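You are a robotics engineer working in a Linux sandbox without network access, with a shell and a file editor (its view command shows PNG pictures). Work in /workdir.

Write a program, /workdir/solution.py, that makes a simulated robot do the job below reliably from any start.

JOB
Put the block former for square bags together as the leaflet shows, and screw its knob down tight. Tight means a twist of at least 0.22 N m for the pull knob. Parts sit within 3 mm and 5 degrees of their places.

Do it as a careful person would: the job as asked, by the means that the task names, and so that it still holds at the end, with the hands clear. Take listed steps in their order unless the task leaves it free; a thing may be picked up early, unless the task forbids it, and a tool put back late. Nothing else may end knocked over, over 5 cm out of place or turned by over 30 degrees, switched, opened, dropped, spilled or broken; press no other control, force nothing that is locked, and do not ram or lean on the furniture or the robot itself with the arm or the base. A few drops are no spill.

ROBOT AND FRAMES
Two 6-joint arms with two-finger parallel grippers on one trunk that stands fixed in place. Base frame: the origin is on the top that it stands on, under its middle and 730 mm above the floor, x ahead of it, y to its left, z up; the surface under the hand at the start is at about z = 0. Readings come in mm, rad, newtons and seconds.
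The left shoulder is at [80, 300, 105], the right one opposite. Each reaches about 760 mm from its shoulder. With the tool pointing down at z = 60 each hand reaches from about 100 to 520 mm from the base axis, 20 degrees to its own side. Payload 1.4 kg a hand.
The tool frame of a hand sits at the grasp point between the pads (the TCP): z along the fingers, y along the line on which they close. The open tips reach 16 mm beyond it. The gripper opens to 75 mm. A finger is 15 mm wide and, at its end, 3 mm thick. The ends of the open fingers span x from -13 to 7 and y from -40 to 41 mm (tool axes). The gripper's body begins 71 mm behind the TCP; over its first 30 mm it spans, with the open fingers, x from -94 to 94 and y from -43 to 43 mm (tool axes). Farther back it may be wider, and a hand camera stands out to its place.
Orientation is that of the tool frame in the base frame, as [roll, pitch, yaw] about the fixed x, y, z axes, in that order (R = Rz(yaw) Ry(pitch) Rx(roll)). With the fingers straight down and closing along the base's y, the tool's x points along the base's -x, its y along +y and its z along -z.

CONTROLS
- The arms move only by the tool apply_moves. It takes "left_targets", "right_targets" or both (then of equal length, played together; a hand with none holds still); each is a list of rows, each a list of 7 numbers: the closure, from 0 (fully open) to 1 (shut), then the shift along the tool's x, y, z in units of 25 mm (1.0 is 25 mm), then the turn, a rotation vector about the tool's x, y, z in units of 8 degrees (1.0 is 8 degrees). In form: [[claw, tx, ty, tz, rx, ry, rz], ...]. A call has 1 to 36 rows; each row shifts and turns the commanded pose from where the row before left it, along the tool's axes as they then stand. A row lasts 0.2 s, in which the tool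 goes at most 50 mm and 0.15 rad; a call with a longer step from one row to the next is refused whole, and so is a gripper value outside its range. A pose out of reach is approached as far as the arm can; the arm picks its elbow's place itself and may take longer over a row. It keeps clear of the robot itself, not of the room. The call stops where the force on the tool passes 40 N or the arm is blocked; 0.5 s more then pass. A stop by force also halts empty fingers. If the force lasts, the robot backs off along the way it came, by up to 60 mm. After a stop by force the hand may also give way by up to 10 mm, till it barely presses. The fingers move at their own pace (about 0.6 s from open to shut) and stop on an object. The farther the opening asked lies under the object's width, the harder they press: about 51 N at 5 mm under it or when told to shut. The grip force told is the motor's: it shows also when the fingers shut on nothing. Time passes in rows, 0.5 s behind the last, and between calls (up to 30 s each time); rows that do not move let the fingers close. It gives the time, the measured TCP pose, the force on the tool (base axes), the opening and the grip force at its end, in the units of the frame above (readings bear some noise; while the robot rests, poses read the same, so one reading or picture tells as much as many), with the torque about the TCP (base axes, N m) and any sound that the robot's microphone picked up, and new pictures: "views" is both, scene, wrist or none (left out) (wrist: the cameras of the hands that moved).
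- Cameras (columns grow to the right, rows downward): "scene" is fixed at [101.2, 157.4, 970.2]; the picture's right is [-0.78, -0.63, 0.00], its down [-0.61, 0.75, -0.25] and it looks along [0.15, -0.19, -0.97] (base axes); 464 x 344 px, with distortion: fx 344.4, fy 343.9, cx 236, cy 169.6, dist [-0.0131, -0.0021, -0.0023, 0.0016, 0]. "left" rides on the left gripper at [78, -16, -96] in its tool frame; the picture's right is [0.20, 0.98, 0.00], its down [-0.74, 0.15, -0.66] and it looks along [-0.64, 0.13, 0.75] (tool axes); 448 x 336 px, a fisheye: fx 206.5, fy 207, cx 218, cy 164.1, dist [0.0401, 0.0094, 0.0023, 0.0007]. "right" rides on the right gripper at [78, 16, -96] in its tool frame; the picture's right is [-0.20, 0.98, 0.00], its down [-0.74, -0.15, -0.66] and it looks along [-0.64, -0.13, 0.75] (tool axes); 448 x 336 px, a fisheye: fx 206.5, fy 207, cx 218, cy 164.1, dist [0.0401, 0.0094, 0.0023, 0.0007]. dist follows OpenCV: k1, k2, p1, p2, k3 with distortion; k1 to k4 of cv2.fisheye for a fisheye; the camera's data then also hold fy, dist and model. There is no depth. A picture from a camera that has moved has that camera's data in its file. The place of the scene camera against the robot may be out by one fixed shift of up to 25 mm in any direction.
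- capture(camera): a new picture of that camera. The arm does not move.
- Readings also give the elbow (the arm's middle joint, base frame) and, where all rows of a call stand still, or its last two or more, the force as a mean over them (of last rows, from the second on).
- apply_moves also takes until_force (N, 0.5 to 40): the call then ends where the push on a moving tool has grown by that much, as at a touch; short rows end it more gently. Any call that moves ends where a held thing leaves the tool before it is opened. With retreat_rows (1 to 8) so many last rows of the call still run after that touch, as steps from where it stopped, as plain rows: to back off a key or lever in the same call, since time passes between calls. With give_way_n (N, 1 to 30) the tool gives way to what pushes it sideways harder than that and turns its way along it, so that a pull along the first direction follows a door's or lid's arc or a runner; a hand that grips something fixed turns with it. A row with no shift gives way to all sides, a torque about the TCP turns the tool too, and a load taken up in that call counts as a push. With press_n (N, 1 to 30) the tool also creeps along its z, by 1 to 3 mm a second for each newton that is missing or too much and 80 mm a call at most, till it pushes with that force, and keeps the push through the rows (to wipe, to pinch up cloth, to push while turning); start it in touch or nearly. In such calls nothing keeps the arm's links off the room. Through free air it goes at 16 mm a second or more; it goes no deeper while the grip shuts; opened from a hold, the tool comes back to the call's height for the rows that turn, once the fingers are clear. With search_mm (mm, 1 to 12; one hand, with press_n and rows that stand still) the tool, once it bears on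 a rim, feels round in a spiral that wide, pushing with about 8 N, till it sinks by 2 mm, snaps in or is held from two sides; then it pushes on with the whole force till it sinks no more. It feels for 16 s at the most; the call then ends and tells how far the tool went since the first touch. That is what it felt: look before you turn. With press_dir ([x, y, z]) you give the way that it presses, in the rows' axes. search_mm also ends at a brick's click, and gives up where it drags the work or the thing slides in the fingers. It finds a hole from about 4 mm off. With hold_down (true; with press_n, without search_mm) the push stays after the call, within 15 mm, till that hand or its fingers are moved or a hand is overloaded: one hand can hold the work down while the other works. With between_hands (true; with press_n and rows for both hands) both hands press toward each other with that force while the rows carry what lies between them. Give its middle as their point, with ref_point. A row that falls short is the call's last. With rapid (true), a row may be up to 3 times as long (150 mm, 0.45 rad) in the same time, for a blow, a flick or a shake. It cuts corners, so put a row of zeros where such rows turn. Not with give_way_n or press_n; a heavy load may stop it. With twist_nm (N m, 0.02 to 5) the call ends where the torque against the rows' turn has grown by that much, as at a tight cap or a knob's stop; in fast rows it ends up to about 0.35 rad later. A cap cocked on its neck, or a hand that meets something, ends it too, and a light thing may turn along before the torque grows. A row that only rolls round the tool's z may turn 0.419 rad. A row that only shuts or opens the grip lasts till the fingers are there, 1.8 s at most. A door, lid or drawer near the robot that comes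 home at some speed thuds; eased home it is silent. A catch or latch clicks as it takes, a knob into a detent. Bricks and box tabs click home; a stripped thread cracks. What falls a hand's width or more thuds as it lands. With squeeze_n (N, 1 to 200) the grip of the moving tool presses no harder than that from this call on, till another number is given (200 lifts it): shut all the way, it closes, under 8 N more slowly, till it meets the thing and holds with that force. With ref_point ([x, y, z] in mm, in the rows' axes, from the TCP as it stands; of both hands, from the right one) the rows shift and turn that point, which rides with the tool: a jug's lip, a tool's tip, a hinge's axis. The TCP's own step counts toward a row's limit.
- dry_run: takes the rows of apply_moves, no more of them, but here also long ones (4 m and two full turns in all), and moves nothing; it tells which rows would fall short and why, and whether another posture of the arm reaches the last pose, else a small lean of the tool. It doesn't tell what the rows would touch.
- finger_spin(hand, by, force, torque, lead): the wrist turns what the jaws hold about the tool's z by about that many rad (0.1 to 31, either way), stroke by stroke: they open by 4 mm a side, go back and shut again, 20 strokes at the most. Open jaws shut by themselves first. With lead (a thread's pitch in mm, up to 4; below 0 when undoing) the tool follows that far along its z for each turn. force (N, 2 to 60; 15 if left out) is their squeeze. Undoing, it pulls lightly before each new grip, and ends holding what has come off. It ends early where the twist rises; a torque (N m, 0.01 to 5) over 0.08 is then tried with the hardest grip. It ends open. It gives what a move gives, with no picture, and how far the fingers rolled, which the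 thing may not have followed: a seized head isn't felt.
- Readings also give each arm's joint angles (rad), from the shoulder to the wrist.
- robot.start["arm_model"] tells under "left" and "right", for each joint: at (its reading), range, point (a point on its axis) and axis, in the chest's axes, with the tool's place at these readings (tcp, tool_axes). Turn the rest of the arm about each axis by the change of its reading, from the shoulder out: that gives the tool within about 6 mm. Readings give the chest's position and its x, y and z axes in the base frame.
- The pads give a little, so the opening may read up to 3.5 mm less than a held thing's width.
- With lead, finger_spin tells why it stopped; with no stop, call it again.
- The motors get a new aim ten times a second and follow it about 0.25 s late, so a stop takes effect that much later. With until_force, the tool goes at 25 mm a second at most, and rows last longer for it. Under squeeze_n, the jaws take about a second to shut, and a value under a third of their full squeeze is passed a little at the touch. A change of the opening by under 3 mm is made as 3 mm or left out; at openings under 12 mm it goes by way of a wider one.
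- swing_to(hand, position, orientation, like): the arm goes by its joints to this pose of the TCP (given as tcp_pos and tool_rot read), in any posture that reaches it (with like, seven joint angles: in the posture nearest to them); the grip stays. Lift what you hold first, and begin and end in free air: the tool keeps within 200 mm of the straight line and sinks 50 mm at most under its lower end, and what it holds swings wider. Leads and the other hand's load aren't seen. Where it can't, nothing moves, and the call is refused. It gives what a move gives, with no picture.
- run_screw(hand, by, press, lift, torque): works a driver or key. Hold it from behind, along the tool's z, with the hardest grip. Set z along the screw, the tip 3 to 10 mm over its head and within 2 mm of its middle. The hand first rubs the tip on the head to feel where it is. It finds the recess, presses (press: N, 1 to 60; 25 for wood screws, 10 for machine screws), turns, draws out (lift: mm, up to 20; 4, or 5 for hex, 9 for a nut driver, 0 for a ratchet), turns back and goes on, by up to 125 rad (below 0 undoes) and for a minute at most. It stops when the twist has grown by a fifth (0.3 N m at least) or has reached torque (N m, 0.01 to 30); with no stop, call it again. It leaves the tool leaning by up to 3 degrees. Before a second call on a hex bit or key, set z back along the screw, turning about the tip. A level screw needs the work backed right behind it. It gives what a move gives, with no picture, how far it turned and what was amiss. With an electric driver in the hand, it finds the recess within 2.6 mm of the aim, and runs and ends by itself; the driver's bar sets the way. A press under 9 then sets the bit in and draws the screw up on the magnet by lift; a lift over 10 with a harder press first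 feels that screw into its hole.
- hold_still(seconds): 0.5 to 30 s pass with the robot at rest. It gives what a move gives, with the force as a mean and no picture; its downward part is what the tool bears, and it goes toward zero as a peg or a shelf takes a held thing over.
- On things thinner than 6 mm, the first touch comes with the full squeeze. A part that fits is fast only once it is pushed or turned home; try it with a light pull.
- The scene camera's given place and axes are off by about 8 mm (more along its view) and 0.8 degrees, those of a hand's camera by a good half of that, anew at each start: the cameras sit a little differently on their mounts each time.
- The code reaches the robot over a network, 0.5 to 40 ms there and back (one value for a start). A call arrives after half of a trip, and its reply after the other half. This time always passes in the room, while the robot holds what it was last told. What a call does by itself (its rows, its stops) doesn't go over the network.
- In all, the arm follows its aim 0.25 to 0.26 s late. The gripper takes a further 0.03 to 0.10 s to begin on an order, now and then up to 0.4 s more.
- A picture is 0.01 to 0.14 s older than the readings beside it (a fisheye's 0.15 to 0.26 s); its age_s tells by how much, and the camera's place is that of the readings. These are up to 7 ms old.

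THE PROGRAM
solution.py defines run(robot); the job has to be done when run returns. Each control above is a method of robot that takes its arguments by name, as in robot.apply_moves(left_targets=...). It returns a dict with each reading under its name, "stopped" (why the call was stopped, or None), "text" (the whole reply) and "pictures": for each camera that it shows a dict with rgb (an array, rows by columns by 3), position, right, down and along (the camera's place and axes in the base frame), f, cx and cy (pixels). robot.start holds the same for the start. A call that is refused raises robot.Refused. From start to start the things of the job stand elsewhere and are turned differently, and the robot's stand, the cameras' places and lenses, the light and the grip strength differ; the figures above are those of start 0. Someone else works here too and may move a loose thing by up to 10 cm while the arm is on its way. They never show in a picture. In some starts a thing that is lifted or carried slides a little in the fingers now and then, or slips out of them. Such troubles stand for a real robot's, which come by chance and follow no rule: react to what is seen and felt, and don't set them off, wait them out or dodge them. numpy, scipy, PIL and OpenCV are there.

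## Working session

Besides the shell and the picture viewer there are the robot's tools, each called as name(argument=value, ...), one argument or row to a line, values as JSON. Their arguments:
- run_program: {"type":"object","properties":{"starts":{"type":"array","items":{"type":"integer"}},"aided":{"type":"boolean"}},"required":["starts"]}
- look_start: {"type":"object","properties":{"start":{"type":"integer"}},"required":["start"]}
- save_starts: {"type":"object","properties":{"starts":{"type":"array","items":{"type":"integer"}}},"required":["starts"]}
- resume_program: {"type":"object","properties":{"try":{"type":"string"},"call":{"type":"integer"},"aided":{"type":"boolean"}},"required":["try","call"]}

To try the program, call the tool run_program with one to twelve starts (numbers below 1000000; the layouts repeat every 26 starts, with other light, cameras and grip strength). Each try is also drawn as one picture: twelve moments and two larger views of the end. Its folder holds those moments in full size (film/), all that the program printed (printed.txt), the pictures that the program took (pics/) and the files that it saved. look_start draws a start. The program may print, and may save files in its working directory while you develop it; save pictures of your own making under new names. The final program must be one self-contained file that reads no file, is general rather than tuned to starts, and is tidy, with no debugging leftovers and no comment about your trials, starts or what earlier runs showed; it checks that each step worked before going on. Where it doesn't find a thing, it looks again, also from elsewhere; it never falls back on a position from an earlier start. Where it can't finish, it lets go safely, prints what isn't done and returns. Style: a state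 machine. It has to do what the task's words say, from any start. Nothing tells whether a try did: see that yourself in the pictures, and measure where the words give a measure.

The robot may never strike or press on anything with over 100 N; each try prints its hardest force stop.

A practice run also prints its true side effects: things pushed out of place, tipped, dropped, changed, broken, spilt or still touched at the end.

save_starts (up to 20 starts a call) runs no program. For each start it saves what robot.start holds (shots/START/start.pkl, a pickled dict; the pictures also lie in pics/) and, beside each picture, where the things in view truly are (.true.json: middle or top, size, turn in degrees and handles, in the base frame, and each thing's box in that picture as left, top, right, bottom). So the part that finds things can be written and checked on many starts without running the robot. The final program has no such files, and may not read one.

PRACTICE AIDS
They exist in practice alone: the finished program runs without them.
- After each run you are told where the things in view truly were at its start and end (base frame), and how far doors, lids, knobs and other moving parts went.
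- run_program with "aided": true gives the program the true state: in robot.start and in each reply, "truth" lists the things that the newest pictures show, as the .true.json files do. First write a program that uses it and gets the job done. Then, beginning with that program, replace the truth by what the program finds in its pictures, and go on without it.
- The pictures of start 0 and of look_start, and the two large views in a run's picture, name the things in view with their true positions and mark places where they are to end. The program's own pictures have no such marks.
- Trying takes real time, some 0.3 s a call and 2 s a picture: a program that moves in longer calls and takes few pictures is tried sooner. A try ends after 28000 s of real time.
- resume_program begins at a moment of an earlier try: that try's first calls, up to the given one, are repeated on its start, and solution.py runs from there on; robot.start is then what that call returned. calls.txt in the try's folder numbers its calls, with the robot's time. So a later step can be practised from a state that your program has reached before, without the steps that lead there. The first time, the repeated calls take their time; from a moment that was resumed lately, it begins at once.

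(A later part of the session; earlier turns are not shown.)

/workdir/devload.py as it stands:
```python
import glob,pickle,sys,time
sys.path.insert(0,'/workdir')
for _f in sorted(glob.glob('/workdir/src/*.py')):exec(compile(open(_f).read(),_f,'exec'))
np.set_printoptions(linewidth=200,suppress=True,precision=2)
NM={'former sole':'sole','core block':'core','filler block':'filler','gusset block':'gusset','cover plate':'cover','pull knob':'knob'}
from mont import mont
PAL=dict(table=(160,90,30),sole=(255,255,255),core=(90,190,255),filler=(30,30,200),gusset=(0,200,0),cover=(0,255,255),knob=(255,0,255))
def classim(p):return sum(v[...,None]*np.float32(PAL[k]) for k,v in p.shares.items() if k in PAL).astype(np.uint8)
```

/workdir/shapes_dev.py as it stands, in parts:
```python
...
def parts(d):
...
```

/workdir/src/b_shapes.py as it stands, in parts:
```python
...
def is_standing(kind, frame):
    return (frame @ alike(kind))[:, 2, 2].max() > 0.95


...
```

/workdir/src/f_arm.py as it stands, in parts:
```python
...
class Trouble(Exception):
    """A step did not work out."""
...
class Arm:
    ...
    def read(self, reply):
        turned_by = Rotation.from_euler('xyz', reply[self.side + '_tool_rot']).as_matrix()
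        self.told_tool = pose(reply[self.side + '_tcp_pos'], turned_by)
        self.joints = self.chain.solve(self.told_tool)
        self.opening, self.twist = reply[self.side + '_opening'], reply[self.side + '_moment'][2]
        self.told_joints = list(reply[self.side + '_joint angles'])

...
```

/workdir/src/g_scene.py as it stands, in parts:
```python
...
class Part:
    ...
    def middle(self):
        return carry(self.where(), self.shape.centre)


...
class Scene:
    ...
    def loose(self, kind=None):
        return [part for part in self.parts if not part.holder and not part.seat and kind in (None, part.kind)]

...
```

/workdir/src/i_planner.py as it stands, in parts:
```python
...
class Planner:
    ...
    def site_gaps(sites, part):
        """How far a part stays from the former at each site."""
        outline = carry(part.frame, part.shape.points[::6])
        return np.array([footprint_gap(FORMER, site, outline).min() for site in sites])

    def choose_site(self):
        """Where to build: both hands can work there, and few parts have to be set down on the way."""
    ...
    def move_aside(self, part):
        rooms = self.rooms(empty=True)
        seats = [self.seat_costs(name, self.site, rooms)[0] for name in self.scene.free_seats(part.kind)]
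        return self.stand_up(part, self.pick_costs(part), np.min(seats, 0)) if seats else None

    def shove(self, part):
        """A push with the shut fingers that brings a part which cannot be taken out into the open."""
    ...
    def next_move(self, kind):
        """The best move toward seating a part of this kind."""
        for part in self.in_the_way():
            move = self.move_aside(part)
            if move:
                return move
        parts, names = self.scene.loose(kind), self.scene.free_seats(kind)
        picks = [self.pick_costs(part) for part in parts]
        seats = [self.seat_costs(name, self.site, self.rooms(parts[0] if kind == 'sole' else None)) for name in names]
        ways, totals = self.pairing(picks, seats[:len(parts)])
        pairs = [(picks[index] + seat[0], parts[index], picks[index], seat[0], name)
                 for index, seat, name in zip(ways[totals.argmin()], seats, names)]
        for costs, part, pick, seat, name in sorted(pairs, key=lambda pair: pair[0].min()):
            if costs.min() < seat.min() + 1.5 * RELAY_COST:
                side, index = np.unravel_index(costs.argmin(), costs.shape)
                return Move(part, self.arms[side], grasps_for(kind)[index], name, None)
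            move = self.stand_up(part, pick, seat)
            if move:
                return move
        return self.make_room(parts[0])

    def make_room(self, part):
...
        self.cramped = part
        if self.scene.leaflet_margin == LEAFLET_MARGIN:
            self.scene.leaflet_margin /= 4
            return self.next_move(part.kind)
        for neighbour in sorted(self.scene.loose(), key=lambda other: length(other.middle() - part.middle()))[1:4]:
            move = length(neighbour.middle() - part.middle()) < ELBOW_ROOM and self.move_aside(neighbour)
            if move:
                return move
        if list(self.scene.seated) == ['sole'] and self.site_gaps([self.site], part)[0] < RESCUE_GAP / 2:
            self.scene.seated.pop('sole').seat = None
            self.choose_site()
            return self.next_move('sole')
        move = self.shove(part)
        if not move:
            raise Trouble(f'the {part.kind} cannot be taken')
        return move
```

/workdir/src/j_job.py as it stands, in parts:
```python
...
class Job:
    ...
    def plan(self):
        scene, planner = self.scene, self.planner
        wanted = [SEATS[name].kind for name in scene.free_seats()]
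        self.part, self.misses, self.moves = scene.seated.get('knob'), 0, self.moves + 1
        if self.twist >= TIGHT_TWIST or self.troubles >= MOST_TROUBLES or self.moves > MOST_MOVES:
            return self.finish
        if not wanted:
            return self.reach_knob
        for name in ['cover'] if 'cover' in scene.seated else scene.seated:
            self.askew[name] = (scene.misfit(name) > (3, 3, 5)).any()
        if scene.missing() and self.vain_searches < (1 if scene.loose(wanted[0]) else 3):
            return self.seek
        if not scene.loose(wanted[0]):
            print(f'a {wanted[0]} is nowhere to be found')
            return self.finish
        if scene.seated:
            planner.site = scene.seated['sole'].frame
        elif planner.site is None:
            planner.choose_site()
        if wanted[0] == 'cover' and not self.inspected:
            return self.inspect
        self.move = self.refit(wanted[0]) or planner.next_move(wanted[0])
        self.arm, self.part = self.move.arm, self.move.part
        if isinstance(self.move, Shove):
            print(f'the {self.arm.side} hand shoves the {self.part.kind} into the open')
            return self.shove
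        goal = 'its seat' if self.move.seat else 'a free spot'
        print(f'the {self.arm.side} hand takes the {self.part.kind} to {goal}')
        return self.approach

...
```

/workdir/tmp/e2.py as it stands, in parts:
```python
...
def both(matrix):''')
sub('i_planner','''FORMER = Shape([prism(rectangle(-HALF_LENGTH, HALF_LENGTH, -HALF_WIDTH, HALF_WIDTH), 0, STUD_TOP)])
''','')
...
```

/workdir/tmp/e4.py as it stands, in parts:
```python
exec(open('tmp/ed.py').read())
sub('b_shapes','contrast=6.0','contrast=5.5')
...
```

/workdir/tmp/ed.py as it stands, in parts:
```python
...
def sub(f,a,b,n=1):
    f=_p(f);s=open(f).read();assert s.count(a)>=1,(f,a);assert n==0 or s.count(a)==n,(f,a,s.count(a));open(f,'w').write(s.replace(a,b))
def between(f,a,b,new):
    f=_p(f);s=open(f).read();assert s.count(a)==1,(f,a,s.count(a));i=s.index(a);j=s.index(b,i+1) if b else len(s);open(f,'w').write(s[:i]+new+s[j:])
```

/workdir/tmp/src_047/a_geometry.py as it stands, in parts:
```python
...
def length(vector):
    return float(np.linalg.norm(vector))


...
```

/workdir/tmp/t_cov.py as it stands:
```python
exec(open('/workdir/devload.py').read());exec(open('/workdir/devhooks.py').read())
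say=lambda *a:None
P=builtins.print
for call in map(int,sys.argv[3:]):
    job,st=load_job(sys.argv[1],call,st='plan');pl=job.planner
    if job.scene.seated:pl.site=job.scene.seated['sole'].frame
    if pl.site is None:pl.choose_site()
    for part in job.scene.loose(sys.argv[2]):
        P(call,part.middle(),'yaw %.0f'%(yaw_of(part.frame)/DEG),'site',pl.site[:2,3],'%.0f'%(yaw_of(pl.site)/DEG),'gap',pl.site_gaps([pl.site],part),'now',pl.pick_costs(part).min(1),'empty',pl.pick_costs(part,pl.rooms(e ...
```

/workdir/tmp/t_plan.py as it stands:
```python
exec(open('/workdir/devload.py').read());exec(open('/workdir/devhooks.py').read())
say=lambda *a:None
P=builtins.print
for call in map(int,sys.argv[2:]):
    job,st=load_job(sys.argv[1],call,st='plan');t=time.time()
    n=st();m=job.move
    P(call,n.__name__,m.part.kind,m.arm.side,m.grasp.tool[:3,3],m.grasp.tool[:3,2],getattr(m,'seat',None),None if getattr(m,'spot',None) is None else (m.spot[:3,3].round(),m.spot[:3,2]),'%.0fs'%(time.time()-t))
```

```bash
cd /workdir; grep -v 'settle' runs/050_start199/log.txt | awk -F'[][ ]' '$2>=517 && $2<578' | grep -v 'STATE \(plan\|align\|approach\)' | cut -c1-250 | head -48
```

```text
[518 t1333] look 122 l gus* s0.82 c0.93 u0, fil= s0.87 c0.91 u0 est [ 22.9  58.6 126. ] yaw -0.1 | true [ 22.7  59.  124.9] yaw 0 tilt 1
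[520 t1335] look 123 l gus* s0.79 c0.93 u0, fil= s0.87 c0.90 u3 est [ 22.1  58.7 108.7] yaw -0.2 | true [ 22.2  58.1 107.9] yaw 0 tilt 0
[522 t1338]   creep True 2 -0.1,-2.6,-1.5 -0.6,-1.1,-1.6
[523 t1339]   creep True 1 -0.7,-1.2,-3.8
[528 t1348] look 124 l gus* s0.83 c0.93 u0, cor= s0.91 c0.90 u3, fil= s0.88 c0.84 u1 est [ 22.8   1.2 103.8] yaw -0.2 | true [ 22.3   2.1 102.9] yaw 0 tilt 0
[532 t1356] look 125 l gus* s0.82 c0.93 u0, cor= s0.90 c0.91 u0, fil= s0.88 c0.87 u0 est [ 22.5   0.1 105.1] yaw -0.1 | true [ 21.8   1.2 104.9] yaw 0 tilt 0
[532 t1356] STATE insert
[536 t1363]   creep True 4 -0.2,0,-1.2 -0.3,0.3,-1.9 0.3,-0.3,-0.1 0,-0.1,0
[541 t1370]   creep False 8 0.5,-0.3,-0.6 0.3,-0.7,-0.3 1.4,-0.5,2.3 1.9,-1.2,-0.2 3,-2.1,8.4
[544 t1373]   creep False 4 -0.1,-0.5,5.5 0,-0.8,13.4
[545 t1374] look 126 l fil= s0.79 c0.95 u1, cor= s0.90 c0.91 u2, gus* s0.80 c0.83 u1, fil= s0.84 c0.85 u1 est [21.4 -0.1 25.7] yaw -0.3 | true [21.1  0.2 26. ] yaw 0 tilt 1
[545 t1374]   inserted gusset left 26.3 misses 0
[545 t1374] STATE release
[549 t1379] look 127 l fil= s0.78 c0.93 u1, cor= s0.93 c0.91 u1, fil= s0.70 c0.82 u1, gus= FAIL s0.43 c0.55 u9 
[549 t1379] >> release: the gusset is not seen where it was put
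[549 t1379]   MISFIT ccor[0.2, -0.5, 1.0] sfil[1.1, -0.5, 0.9] ffil[0.5, -0.5, 0.8] fgus[0.9, -1.1, 0.6] | TRUE gus(-57,-1,82|0) fil(-36,-1,56|0) cor(0,0,56|0) fil(35,-0,56|0)
[549 t1379] STATE recover
[552 t1384] STATE review
[554 t1386] look 128 l fil= s0.75 c0.96 u0, cor= s0.91 c0.91 u1, sol= s0.68 c0.67 u1, fil= s0.72 c0.82 u0, gus= FAIL s0.25 c0.56 u0 
[556 t1396] look 129 l cor= s0.83 c0.90 u3, fil= s0.90 c0.92 u2, fil= s0.69 c0.89 u0, sol= s0.74 c0.94 u4, gus= FAIL s0.36 c0.73 u0 
[558 t1406] look 130 l fil= s0.68 c0.96 u1, cor= s0.80 c0.85 u1, sol= s0.71 c0.63 u4, fil= s0.68 c0.78 u0, gus= FAIL s0.34 c0.59 u0 
[561 t1416] look 131 r gus= FAIL s0.51 c0.76 u2, fil= s0.66 c0.40 u2, cor= s0.91 c0.88 u1, sol= s0.82 c0.39 u0, fil= s0.91 c0.67 u0 
[561 t1416]   FORGET gusset [305.  -2.  56.] first gusset
[561 t1416] >> the right hand shoves the gusset into the open
[561 t1416] STATE shove
[564 t1431] look 132 r gus FAIL s0.25 c0.90 u2, fil= FAIL s0.49 c0.05 u3, cor= s0.90 c0.92 u1, sol= s0.70 c-0.16 u5, fil= s0.89 c0.72 u1, RE gus[336, -11, 13] up[1.0, -0.0, 0.0] s0.63 c0.92 r216 
[568 t1442]   creep False 5 -0.7,0.5,1.6 0.1,1.1,2.5 2.5,3.4,4.6 8.4,8.8,12.9
[568 t1442] >> shove: the hand met something on its way behind the gusset
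[568 t1442] STATE recover
[571 t1446] STATE review
[573 t1449] look 133 r gus= s0.66 c0.78 u2, fil= s0.74 c0.82 u17, cor= s0.90 c0.94 u3, sol= s0.64 c0.71 u1, fil= s0.90 c0.83 u5 
[573 t1449] >> the left hand takes the gusset to a free spot
[577 t1466] look 134 l gus= FAIL s0.38 c0.86 u16, fil= s0.66 c0.36 u9, gus FAIL s0.33 c0.86 u7, cor= s0.84 c0.87 u5, sol= s0.78 c0.83 u3, fil= s0.86 c0.69 u1 
[577 t1466] >> approach: the gusset is not seen where it should be
[577 t1466] STATE recover
```

```bash
cd /workdir; python3 - <<'EOF'
exec(open('tmp/ed.py').read())
sub('i_planner',"""            move = self.move_aside(part)
            if move:
                return move
        parts, names""","""            move = self.move_aside(part) or not is_standing(part.kind, part.frame) and self.make_room(part)
            if move:
                return move
        parts, names""")
sub('i_planner',"""        return self.make_room(parts[0])
""","""        return self.make_room(parts[0]) or self.make_room(parts[-1])
""")
between('i_planner',"        self.cramped = part\n",None,"""        self.cramped, self.scene.leaflet_margin = part, LEAFLET_MARGIN / 4
        for other in sorted(self.scene.loose(), key=lambda other: length(other.middle() - part.middle()))[:4]:
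            move = length(other.middle() - part.middle()) < ELBOW_ROOM and self.move_aside(other)
            if move:
                return move
        if list(self.scene.seated) == ['sole'] and self.site_gaps([self.site], part)[0] < RESCUE_GAP / 2:
            self.scene.seated.pop('sole').seat = None
            self.choose_site()
            return self.next_move('sole')
        return self.shove(part)
""")
sub('j_job',"""        self.arm, self.part = self.move.arm, self.move.part
""","""        if not self.move:
            raise Trouble(f'the {wanted[0]} cannot be taken')
        self.arm, self.part = self.move.arm, self.move.part
""")
EOF
sed -n '/def next_move/,$p' src/i_planner.py; OMP_NUM_THREADS=1 python3 tmp/t_plan.py 050_start194 186; OMP_NUM_THREADS=1 python3 tmp/t_plan.py 050_start199 433 453 477 501;  OMP_NUM_THREADS=1 python3 tmp/t_cov.py 050_start199 gusset 433 453 477 501
```

```text
    def next_move(self, kind):
        """The best move toward seating a part of this kind."""
        for part in self.in_the_way():
            move = self.move_aside(part) or not is_standing(part.kind, part.frame) and self.make_room(part)
            if move:
                return move
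        parts, names = self.scene.loose(kind), self.scene.free_seats(kind)
        picks = [self.pick_costs(part) for part in parts]
        seats = [self.seat_costs(name, self.site, self.rooms(parts[0] if kind == 'sole' else None)) for name in names]
        ways, totals = self.pairing(picks, seats[:len(parts)])
        pairs = [(picks[index] + seat[0], parts[index], picks[index], seat[0], name)
                 for index, seat, name in zip(ways[totals.argmin()], seats, names)]
        for costs, part, pick, seat, name in sorted(pairs, key=lambda pair: pair[0].min()):
            if costs.min() < seat.min() + 1.5 * RELAY_COST:
                side, index = np.unravel_index(costs.argmin(), costs.shape)
                return Move(part, self.arms[side], grasps_for(kind)[index], name, None)
            move = self.stand_up(part, pick, seat)
            if move:
                return move
        return self.make_room(parts[0]) or self.make_room(parts[-1])

    def make_room(self, part):
        """A part cannot be taken: go nearer to the leaflet, move a neighbour or the bare sole away, or shove it."""
        self.cramped, self.scene.leaflet_margin = part, LEAFLET_MARGIN / 4
        for other in sorted(self.scene.loose(), key=lambda other: length(other.middle() - part.middle()))[:4]:
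            move = length(other.middle() - part.middle()) < ELBOW_ROOM and self.move_aside(other)
            if move:
                return move
        if list(self.scene.seated) == ['sole'] and self.site_gaps([self.site], part)[0] < RESCUE_GAP / 2:
            self.scene.seated.pop('sole').seat = None
            self.choose_site()
            return self.next_move('sole')
        return self.shove(part)
186 approach gusset left [ 5.  0. 87.] [-0.48  0.   -0.87] None (array([270., -20.,   0.]), array([ 0., -0.,  1.])) 6s
433 shove gusset right [  8.59   9.51 -21.71] [-0.77  0.55  0.33] None None 4s
453 approach gusset right [ 8.  0. 50.] [-0.94  0.   -0.34] None (array([ 280., -140.,   13.]), array([-1., -0.,  0.])) 2s
477 approach gusset left [ 8.  0. 87.] [-0.9   0.   -0.44] None (array([230., 220.,   0.]), array([ 0., -0.,  1.])) 5s
501 approach gusset right [ 5.  0. 87.] [-0.48  0.   -0.87] None (array([ 110., -140.,    0.]), array([-0.,  0.,  1.])) 5s
433 [ 337.72 -190.52   12.97] yaw -162 site [277.79  46.97] -60 gap [117.59] now [inf inf] empty [inf inf] built [inf inf] ['gusset']
453 [ 295.69 -113.82   13.  ] yaw 134 site [276.2   46.71] -60 gap [35.28] now [11.55  7.67] empty [6.67 7.07] built [11.44  7.67] ['gusset', 'gusset']
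453 [331.98 -12.6   17.62] yaw -44 site [276.2   46.71] -60 gap [0.] now [inf inf] empty [10.67  6.67] built [inf inf] ['gusset', 'gusset']
477 [ 230.04 -139.59   13.  ] yaw 76 site [278.21  47.71] -61 gap [89.55] now [7.67 6.67] empty [7.67 6.67] built [7.67 6.67] ['gusset']
477 [332.3  -11.94  17.42] yaw -44 site [278.21  47.71] -61 gap [0.] now [inf inf] empty [10.68  6.67] built [inf inf] ['gusset']
501 [ 229.57 -176.98   50.01] yaw -90 site [278.46  46.91] -61 gap [142.72] now [1.81 0.13] empty [1.81 0.13] built [1.81 0.13] ['gusset']
501 [332.41 -12.57  17.41] yaw -44 site [278.46  46.91] -61 gap [0.] now [inf inf] empty [10.69  6.67] built [inf inf] ['gusset']
```

```bash
cd /workdir && ls && wc -l src/*.py && cat tmp/exp.py | head -30 && cat tmp/build.py && cat tmp/dev_stub.py
```

```text
__pycache__
cam.py
dev.py
devhooks.py
devload.py
kin.py
kinfit.py
kinfit2.py
meas.py
meas2.py
mont.py
pics
runs
shapes_dev.py
shots
solution.py
src
start0
t_kin.py
tmp
tri.py
    91 src/a_geometry.py
   275 src/b_shapes.py
    97 src/c_kinematics.py
   232 src/d_vision.py
    39 src/e_belief.py
   253 src/f_arm.py
   564 src/g_scene.py
   113 src/h_room.py
   318 src/i_planner.py
   602 src/j_job.py
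  2584 total
_plan=Job.plan
def plan(self):
    DEV.setdefault('n0',len(self.scene.seated))
    return None if len(self.scene.seated)>DEV['n0'] else _plan(self)
Job.plan=plan
import glob
HEAD = '''"""Puts the block former for square bags together and screws its pull knob down tight.

The hand cameras find the parts by colour and fix their poses by fitting their edges. One Kalman
filter holds these poses together with the arms' own errors. A state machine (class Job) then fits
the parts in the leaflet's order: sole, core, fillers, gussets, cover and knob.
"""
'''
text = HEAD + '\n\n\n'.join(open(f).read().strip('\n') for f in sorted(glob.glob('/workdir/src/*.py'))) + '\n'
open('/workdir/solution.py', 'w').write(text)
compile(text, 'solution.py', 'exec')
print(len(text.split('\n')), 'lines, longest', max(map(len, text.split('\n'))))
exec(open('/workdir/devload.py').read())
exec(open('/workdir/devhooks.py').read())
exec(open('/workdir/tmp/exp.py').read())
```

```bash
cd /workdir && cat src/i_planner.py
```

```text
# ----------------------------------------------------------------------------
# Choosing grasps, the place to build, and places to set a part down in between
# ----------------------------------------------------------------------------
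Grasp = collections.namedtuple('Grasp', 'tool width opening cost for_seat')
Move = collections.namedtuple('Move', 'part arm grasp seat spot')
Shove = collections.namedtuple('Shove', 'part arm grasp travel')
RELAY_COST, BUILDING_GAP, RESCUE_GAP, ELBOW_ROOM = 10.0, 42.0, 120.0, 220.0
LIFT, NEAR, HOVER = 15.0, 38.0, 75.0
SHOVE_HEIGHT, SHOVE_RUN_UP = 9.0, 14.0


def low_tips(lean, cant):
    """The height of the grasp point at which the open fingers' tips just clear the table."""
    return 2.0 + FINGER_TIP * np.cos(lean * DEG) + 5.8 * abs(np.sin(lean * DEG)) + 33 * abs(np.sin(cant * DEG))


# A way to hold a part, in its own frame: where, the fingers' heading, lean and cant (degrees), the
# width between the pads, how awkward it is, and whether the part can be put into its seat so
Hold = collections.namedtuple('Hold', 'spot heading lean cant width cost for_seat', defaults=[False])


def steep_holds(spot, heading, width, leans):
    """Holds from the side, with the camera over or under the fingers; they also reach a part that lies."""
    return [Hold(spot, heading + 180 * (side < 0), side * lean, 0, width, 3 + lean / 15)
            for lean in leans for side in (1, -1)]


def block_holds(kind):
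    shape, holds = SHAPES[kind], []
    faces = {'core': [(0, 0, -14, 35)], 'filler': [(0, -2, -11, 45), (180, 2, 4, 45)],
             'gusset': [(0, 2.5, -8, 29), (180, 5, 8, 45)]}
    for heading, x, shallow, steepest in faces[kind]:
        holds += [Hold((x, 0, 87), heading, lean, 0, 2 * HALF_WIDTH, abs(lean - 27) / 15, 24 <= lean <= steepest)
                  for lean in (-15, 0, 12, 24, 29, 35, 45)]
        holds += steep_holds((shallow, 0, 87), heading, 2 * HALF_WIDTH, (55, 64, 72))
        holds += steep_holds((shallow, 0, 50), heading, 2 * HALF_WIDTH, (70, 90))
        y = (-21 if kind == 'gusset' else 0) * np.sign(90 - heading)
        holds += steep_holds((0, y, 84), 90 - heading, shape.high[0] - shape.low[0], (35, 45, 55, 64, 72))
        holds += steep_holds((0, y, 50), 90 - heading, shape.high[0] - shape.low[0], (70, 90))
    return holds


def sole_holds():
    """By the stud; a fallen sole also by the upper edge of its plate, to lay it down more handily."""
    holds = [Hold((0, 0, 80), heading, lean, 0, 12.0, abs(lean - 20) / 20, True)
             for heading in (0, 90) for lean in (-15, 0, 12, 25, 37, 50)]
    holds += [Hold((-30 * side, -17, 3), 90 - side * (90 + lean), 0, -side * cant, PLATE_HEIGHT, cant / 5 - 8)
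              for side, lean, cant in itertools.product((1, -1), (0, 15, 30), (90, 100))]
    return holds + steep_holds((0, -8, 75), 90, 12.0, (62, 70, 100))


def holds_for(kind):
    if kind == 'sole':
        return sole_holds()
    if kind == 'cover':
        return [Hold((x, 0, low_tips(lean, cant)), 0, lean, cant, 2 * HALF_WIDTH,
                     abs(lean - 18) / 12 + abs(x) / 20 + abs(cant), lean > 5 and x == cant == 0)
                for lean, x, cant in itertools.product((-15, 0, 10, 16, 22, 29, 36), (0, -40, 40), (0, -6, 6))]
    if kind == 'knob':
        holds = [Hold((0, 0, 25), 15, lean, 0, 37.0, abs(lean - 18) / 12, 10 < lean < 35)
                 for lean in (-20, 0, 14, 22, 30, 38)]
        return (holds + steep_holds((-4.8, -1.3, 27), 15, 37.0, (35, 48, 75, 90))
                + steep_holds((-5.8, -1.55, 16.5), 15, 37.0, (122, 135, 148)))
    return block_holds(kind)


@functools.lru_cache(maxsize=None)
def grasps_for(kind):
    """Each hold with wide and with narrow jaws; those that the part's symmetry repeats are left out."""
    return [Grasp(aimed(hold.spot, hold.heading * DEG, hold.lean * DEG) @ turn(x=hold.cant * DEG), hold.width,
                  min(hold.width + spare, FULL_OPENING), hold.cost + extra, hold.for_seat)
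            for hold in holds_for(kind) for spare, extra in ((26, 0), (13, 3))]


def grasp_costs(room, kind, frames, grasps, rise=LIFT):
    """How awkward it is to hold a part (inf: it cannot be done): by pose, turn of symmetry and grasp."""
    arm = room.arm
    frames = np.reshape(frames, (-1, 1, 4, 4)) @ alike(kind)
    tools = frames[:, :, None] @ np.array([grasp.tool for grasp in grasps])
    openings, usable = np.array([grasp.opening for grasp in grasps]), (tools[..., 2, 2] < -0.2) & (not arm.dazzled)
    slack, gaps, bearings = np.zeros((3, *usable.shape))
    joints = arm.solve(tools[usable])
    slack[usable] = np.minimum(arm.chain.slack(joints), arm.slack(shift(z=rise) @ tools[usable]))
    bearings[usable] = np.nan_to_num(joints[:, 0])
    for opening in set(openings):
        able = (slack > 0.04) & (openings == opening)
        if able.any():
            visited = [shift(z=rise) @ tools[able]] + [tools[able] @ shift(z=-back) for back in (0, NEAR, HOVER)]
            gap, lowest = room.clearance(np.nan_to_num(arm.solve(np.concatenate(visited))), opening).T
            gaps[able] = (gap * (lowest > 0)).reshape(len(visited), -1).min(0)
    awkward = 25 * np.maximum(0.2 - slack, 0) + 0.5 * np.maximum(12 - gaps, 0) + 25 * np.maximum(bearings - 1.6, 0)
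    return np.where(gaps > 2.5, [grasp.cost for grasp in grasps] + awkward, np.inf)


class Planner:
    def __init__(self, scene):
        self.scene, self.arms = scene, scene.rig.arms
        self.site, self.cramped = None, None
        self.shunned, self.tried_spots = collections.defaultdict(float), []

    def shun(self, move, cost):
        """Make a grasp that did not work, and those like it, dearer till the next part is seated."""
        steps = np.array([step_between(move.grasp.tool, grasp.tool) for grasp in grasps_for(move.part.kind)])
        self.shunned[move.part.kind, move.arm] += cost * np.exp(-np.linalg.norm(steps / spread_of(30, 10), axis=1))

    def tries(self, frames):
        """How often a part was to be set down near each of these poses since the last one was seated."""
        return (cdist(frames[:, :2, 3], np.reshape(self.tried_spots, (-1, 2))) < 60).sum(1)

    def start_afresh(self):
        self.shunned.clear()
        self.tried_spots.clear()
        self.scene.leaflet_margin = LEAFLET_MARGIN

    def rooms(self, without=None, empty=False, built=False):
        """The room of each arm, with or without the loose parts and the finished former."""
        parts = [part for part in self.scene.parts if part is not without and not part.holder and not empty]
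        extra = [FORMER.boxes[0] @ inverse(self.site)] if built else []
        return [Room(self.scene, arm, parts, extra, with_other=False) for arm in self.arms]

    def pick_costs(self, part, rooms=None):
        """The cost of taking a part where it stands: by arm and grasp."""
        grasps = grasps_for(part.kind)
        return np.array([grasp_costs(room, part.kind, part.frame, grasps)[0].min(0) + self.shunned[part.kind, room.arm]
                         for room in rooms or self.rooms(part)])

    @staticmethod
    def seat_costs(name, sites, rooms):
        """The cost of bringing a part into its seat: by site, arm and grasp."""
        seat, sites = SEATS[name], np.reshape(sites, (-1, 4, 4))
        grasps = grasps_for(seat.kind)
        usable = np.array([index for index, grasp in enumerate(grasps) if grasp.for_seat][::2])
        costs = np.full((len(sites), 2, len(grasps)), np.inf)
        for side, room in enumerate(rooms):
            found = grasp_costs(room, seat.kind, sites @ seat.place, [grasps[each] for each in usable], seat.slide + 12)
            costs[:, side, usable] = costs[:, side, usable + 1] = found.min(1)
        return costs

    @staticmethod
    def pairing(picks, seats):
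        """The ways to share out parts among seats, and the cost of each way by site."""
        ways = list(itertools.permutations(range(len(picks)), len(seats)))
        totals = [sum(np.minimum((picks[index] + seat).min((1, 2)), seat.min((1, 2)) + RELAY_COST)
                      for index, seat in zip(way, seats)) for way in ways]
        return ways, np.array(totals)

    @staticmethod
    def site_gaps(sites, part):
        """How far a part stays from the former at each site."""
        outline = carry(part.frame, part.shape.points[::6])
        return np.array([footprint_gap(FORMER, site, outline).min() for site in sites])

    def choose_site(self):
        """Where to build: both hands can work there, and few parts have to be set down on the way."""
        sites = np.array([upright(x, y, yaw * DEG) for x in range(150, 380, 25) for y in range(-100, 101, 25)
                          for yaw in range(45, 136, 15)
                          if all(230 < length((x, y, 0) - arm.chain.base) < 430 for arm in self.scene.rig.seeing)])
        rooms = self.rooms(empty=True)
        outlines = FORMER.skeleton @ sites[:, :3, :3].transpose(0, 2, 1) + sites[:, None, :3, 3]
        gaps = rooms[0].gaps(outlines + 50 * UP, 0).min(1)
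        sites, totals = sites[gaps > 45], 0.1 * np.maximum(110 - gaps[gaps > 45], 0)
        for kind in SHAPES:
            parts = self.scene.loose(kind)
            seats = [self.seat_costs(name, sites, rooms) for name in self.scene.free_seats(kind)]
            picks = [self.pick_costs(part, rooms) for part in parts]
            totals += self.pairing(picks, seats[:len(parts)])[1].min(0) if parts else 0
            totals += sum(RELAY_COST * np.maximum(seat.min((1, 2)) - 1.5, 0) for seat in seats)
            for part in parts if kind != 'sole' else ():
                gaps = self.site_gaps(sites, part)
                totals += RELAY_COST * (gaps < BUILDING_GAP + 6) + 0.05 * np.maximum(80 - gaps, 0)
                totals += np.maximum(RESCUE_GAP - gaps, 0) * (not is_standing(kind, part.frame))
        if not np.isfinite(totals).any():
            raise Trouble('there is no room to build the former')
        self.site = sites[totals.argmin()]

    def in_the_way(self):
        """Loose parts that stand too near the site, or that the finished former would shut in."""
        rooms = self.rooms(empty=True, built=True)
        gaps = [(part, self.site_gaps([self.site], part)[0]) for part in self.scene.loose() if part.kind != 'sole']
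        return [part for part, gap in gaps
                if gap < BUILDING_GAP or gap < 160 and np.isinf(self.pick_costs(part, rooms).min())]

    def free_spots(self, part, room, way=0, most=1500):
        """A sample of the poses on the bare table, away from the site and from other things; way 0 is standing."""
        poses = resting_poses(part.kind, 30)[way]
        spots = np.array([(x, y, 0.0) for x in range(110, 520, 40) for y in range(-460, 461, 40)])
        size = np.linalg.norm(carry(poses[0], part.shape.skeleton)[:, :2], axis=1).max()
        gaps = room.gaps(spots + 8 * UP, size)
        if part.kind != 'sole':
            gaps = np.minimum(gaps, footprint_gap(FORMER, self.site, spots) - size - BUILDING_GAP + 15)
        if self.cramped is not part and self.cramped in self.scene.loose():
            gaps = np.minimum(gaps, np.linalg.norm(spots - self.cramped.middle(), axis=1) - ELBOW_ROOM)
        around = spots[:, None] + np.array(at_height(circle(size + 10, 8), 0))
        spots = spots[(gaps > 28) & ~self.scene.clutter_at(around).any(1)]
        frames = np.array([pose(spot) @ each for spot in spots for each in poses]).reshape(-1, 4, 4)
        return np.random.default_rng(0).permutation(frames)[:most]

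    def costs_at(self, part, frames, rooms, costs):
        """The best (arm, grasp) choices, and what each costs in all if it also holds the part in each pose."""
        grasps = grasps_for(part.kind)
        choices = [(side, index) for side in (0, 1) for index in np.argsort(costs[side])[:8]
                   if np.isfinite(costs[side, index])]
        return choices, np.array([grasp_costs(rooms[side], part.kind, frames, [grasps[index]]).min((1, 2))
                                  + costs[side, index] for side, index in choices])

    def relay(self, part, picks, onward, way=0):
        """A move to a free spot from which the part can be taken onward, or at least toward the middle."""
        rooms = self.rooms(part, built=part.kind != 'sole')
        frames = self.free_spots(part, rooms[0], way)
        if not (len(frames) and np.isfinite(picks).any() and np.isfinite(onward).any()):
            return None
        (choices, first), (_, second) = [self.costs_at(part, frames, rooms, costs) for costs in (picks, onward)]
        distances, tries = cdist(frames[:, :2, 3], [part.frame[:2, 3], self.site[:2, 3]]), self.tries(frames)
        halfway = np.where((tries == 0) & (distances[:, 0] > 60), onward.min() + 3 * RELAY_COST, np.inf)
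        totals = first + np.minimum(second.min(0), halfway) + distances @ (1 / 300, 1 / 100) + tries * RELAY_COST / 4
        choice, spot = np.unravel_index(totals.argmin(), totals.shape)
        side, index = choices[choice]
        move = Move(part, self.arms[side], grasps_for(part.kind)[index], None, frames[spot])
        return move if np.isfinite(totals.min()) else None

    def stand_up(self, part, picks, seats):
        """A move that stands a part up; a fallen one may first have to be laid down more handily."""
        if is_standing(part.kind, part.frame):
            return self.relay(part, picks, seats)
        rooms, grasps = self.rooms(part, built=part.kind != 'sole'), grasps_for(part.kind)
        way = min((way for way, down in enumerate(UNDERSIDES[part.kind]) if abs(down[2]) < 0.9), default=0,
                  key=lambda way: (alike(part.kind)[:, :3, :3] @ UNDERSIDES[part.kind][way] @ part.frame[2, :3]).min())
        raising, taking = np.array([
            [grasp_costs(room, part.kind, frames, grasps).min((0, 1), initial=np.inf) for room in rooms]
            for frames in (self.free_spots(part, rooms[0], 0, 250), self.free_spots(part, rooms[0], way, 250))])
        direct = (picks + raising).min() < (taking + raising).min() + 1.5 * RELAY_COST
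        return ((not direct and self.relay(part, picks, taking + raising, way))
                or self.relay(part, np.where(np.isfinite(raising), picks, np.inf), seats))

    def put_away(self, part, arm, grasp):
        """A move that sets a held part down on a free spot nearby, standing if that can be done."""
        room = self.rooms(built=part.kind != 'sole')[self.arms.index(arm)]
        grasp = grasp._replace(tool=inverse(part.frame))
        for way in range(len(UNDERSIDES[part.kind])):
            frames = self.free_spots(part, room, way)
            costs = grasp_costs(room, part.kind, frames, [grasp]).min((1, 2)) + RELAY_COST * self.tries(frames)
            if np.isfinite(costs).any():
                travel = cdist(frames[:, :2, 3], [part.middle()[:2], self.site[:2, 3]]).sum(1) / 100
                return Move(part, arm, grasp, None, frames[(costs + travel).argmin()])
        raise Trouble(f'there is no place to set the {part.kind} down')

    def refit(self, name):
        """A move that takes a seated part and puts it home again."""
        part = self.scene.seated[name]
        rooms = self.rooms(part)
        costs = self.pick_costs(part, rooms) + self.seat_costs(name, self.site, rooms)[0]
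        side, index = np.unravel_index(costs.argmin(), costs.shape)
        move = Move(part, self.arms[side], grasps_for(part.kind)[index], name, None)
        return move if np.isfinite(costs.min()) else None

    def move_aside(self, part):
        rooms = self.rooms(empty=True)
        seats = [self.seat_costs(name, self.site, rooms)[0] for name in self.scene.free_seats(part.kind)]
        return self.stand_up(part, self.pick_costs(part), np.min(seats, 0)) if seats else None

    def shove(self, part):
        """A push with the shut fingers that brings a part which cannot be taken out into the open."""
        rooms, outline = self.rooms(part), carry(part.frame, part.shape.skeleton)
        fingers = np.array([aimed((0, 0, 0), heading * DEG, lean * DEG) @ shift(z=-FINGER_TIP)
                            for heading in range(0, 360, 30) for lean in (0, 20, 40, 55)])
        middle, options = part.middle() * (1, 1, 0), []
        for way, distance in itertools.product(np.array(at_height(circle(1.0, 16), 0)), (45.0, 90.0)):
            gaps = rooms[0].gaps(outline + np.linspace(0, distance, 5)[:, None, None] * way, 0).min(1)
            if gaps[1:].min() < min(gaps[0] - 2, 8):
                continue
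            start = middle + (((outline - middle) @ way).min() - SHOVE_RUN_UP) * way + SHOVE_HEIGHT * UP
            tips = [start + HOVER * UP, start, start + (SHOVE_RUN_UP + distance) * way]
            moved = Part(part.kind, pose(distance * way) @ part.frame)
            halfway = 60 - min(gaps[-1], 100) / 4 + length(moved.middle() - self.site[:3, 3]) / 8
            outcome = min(self.pick_costs(moved, rooms).min(), halfway) + distance / 30
            for room, whole_room in zip(rooms, self.rooms()):
                joints = np.nan_to_num([room.arm.solve(pose(tip) @ fingers) for tip in tips])
                stages = zip((whole_room, whole_room, room), joints)
                free = np.min([each.clearance(at, 0.0)[:, 0] for each, at in stages], 0)
                ease = np.minimum(free, 20) * (room.arm.chain.slack(joints).min(0) > 0.06) * (not room.arm.dazzled)
                if ease.max() > 5:
                    grasp = Grasp(inverse(part.frame) @ pose(start) @ fingers[ease.argmax()], 0.0, 0.0, 0.0, False)
                    options.append((outcome - ease.max() / 4, Shove(part, room.arm, grasp, distance * way)))
        return min(options, key=lambda option: option[0])[1] if options else None

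    def next_move(self, kind):
        """The best move toward seating a part of this kind."""
        for part in self.in_the_way():
            move = self.move_aside(part) or not is_standing(part.kind, part.frame) and self.make_room(part)
            if move:
                return move
        parts, names = self.scene.loose(kind), self.scene.free_seats(kind)
        picks = [self.pick_costs(part) for part in parts]
        seats = [self.seat_costs(name, self.site, self.rooms(parts[0] if kind == 'sole' else None)) for name in names]
        ways, totals = self.pairing(picks, seats[:len(parts)])
        pairs = [(picks[index] + seat[0], parts[index], picks[index], seat[0], name)
                 for index, seat, name in zip(ways[totals.argmin()], seats, names)]
        for costs, part, pick, seat, name in sorted(pairs, key=lambda pair: pair[0].min()):
            if costs.min() < seat.min() + 1.5 * RELAY_COST:
                side, index = np.unravel_index(costs.argmin(), costs.shape)
                return Move(part, self.arms[side], grasps_for(kind)[index], name, None)
            move = self.stand_up(part, pick, seat)
            if move:
                return move
        return self.make_room(parts[0]) or self.make_room(parts[-1])

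    def make_room(self, part):
        """A part cannot be taken: go nearer to the leaflet, move a neighbour or the bare sole away, or shove it."""
        self.cramped, self.scene.leaflet_margin = part, LEAFLET_MARGIN / 4
        for other in sorted(self.scene.loose(), key=lambda other: length(other.middle() - part.middle()))[:4]:
            move = length(other.middle() - part.middle()) < ELBOW_ROOM and self.move_aside(other)
            if move:
                return move
        if list(self.scene.seated) == ['sole'] and self.site_gaps([self.site], part)[0] < RESCUE_GAP / 2:
            self.scene.seated.pop('sole').seat = None
            self.choose_site()
            return self.next_move('sole')
        return self.shove(part)
```

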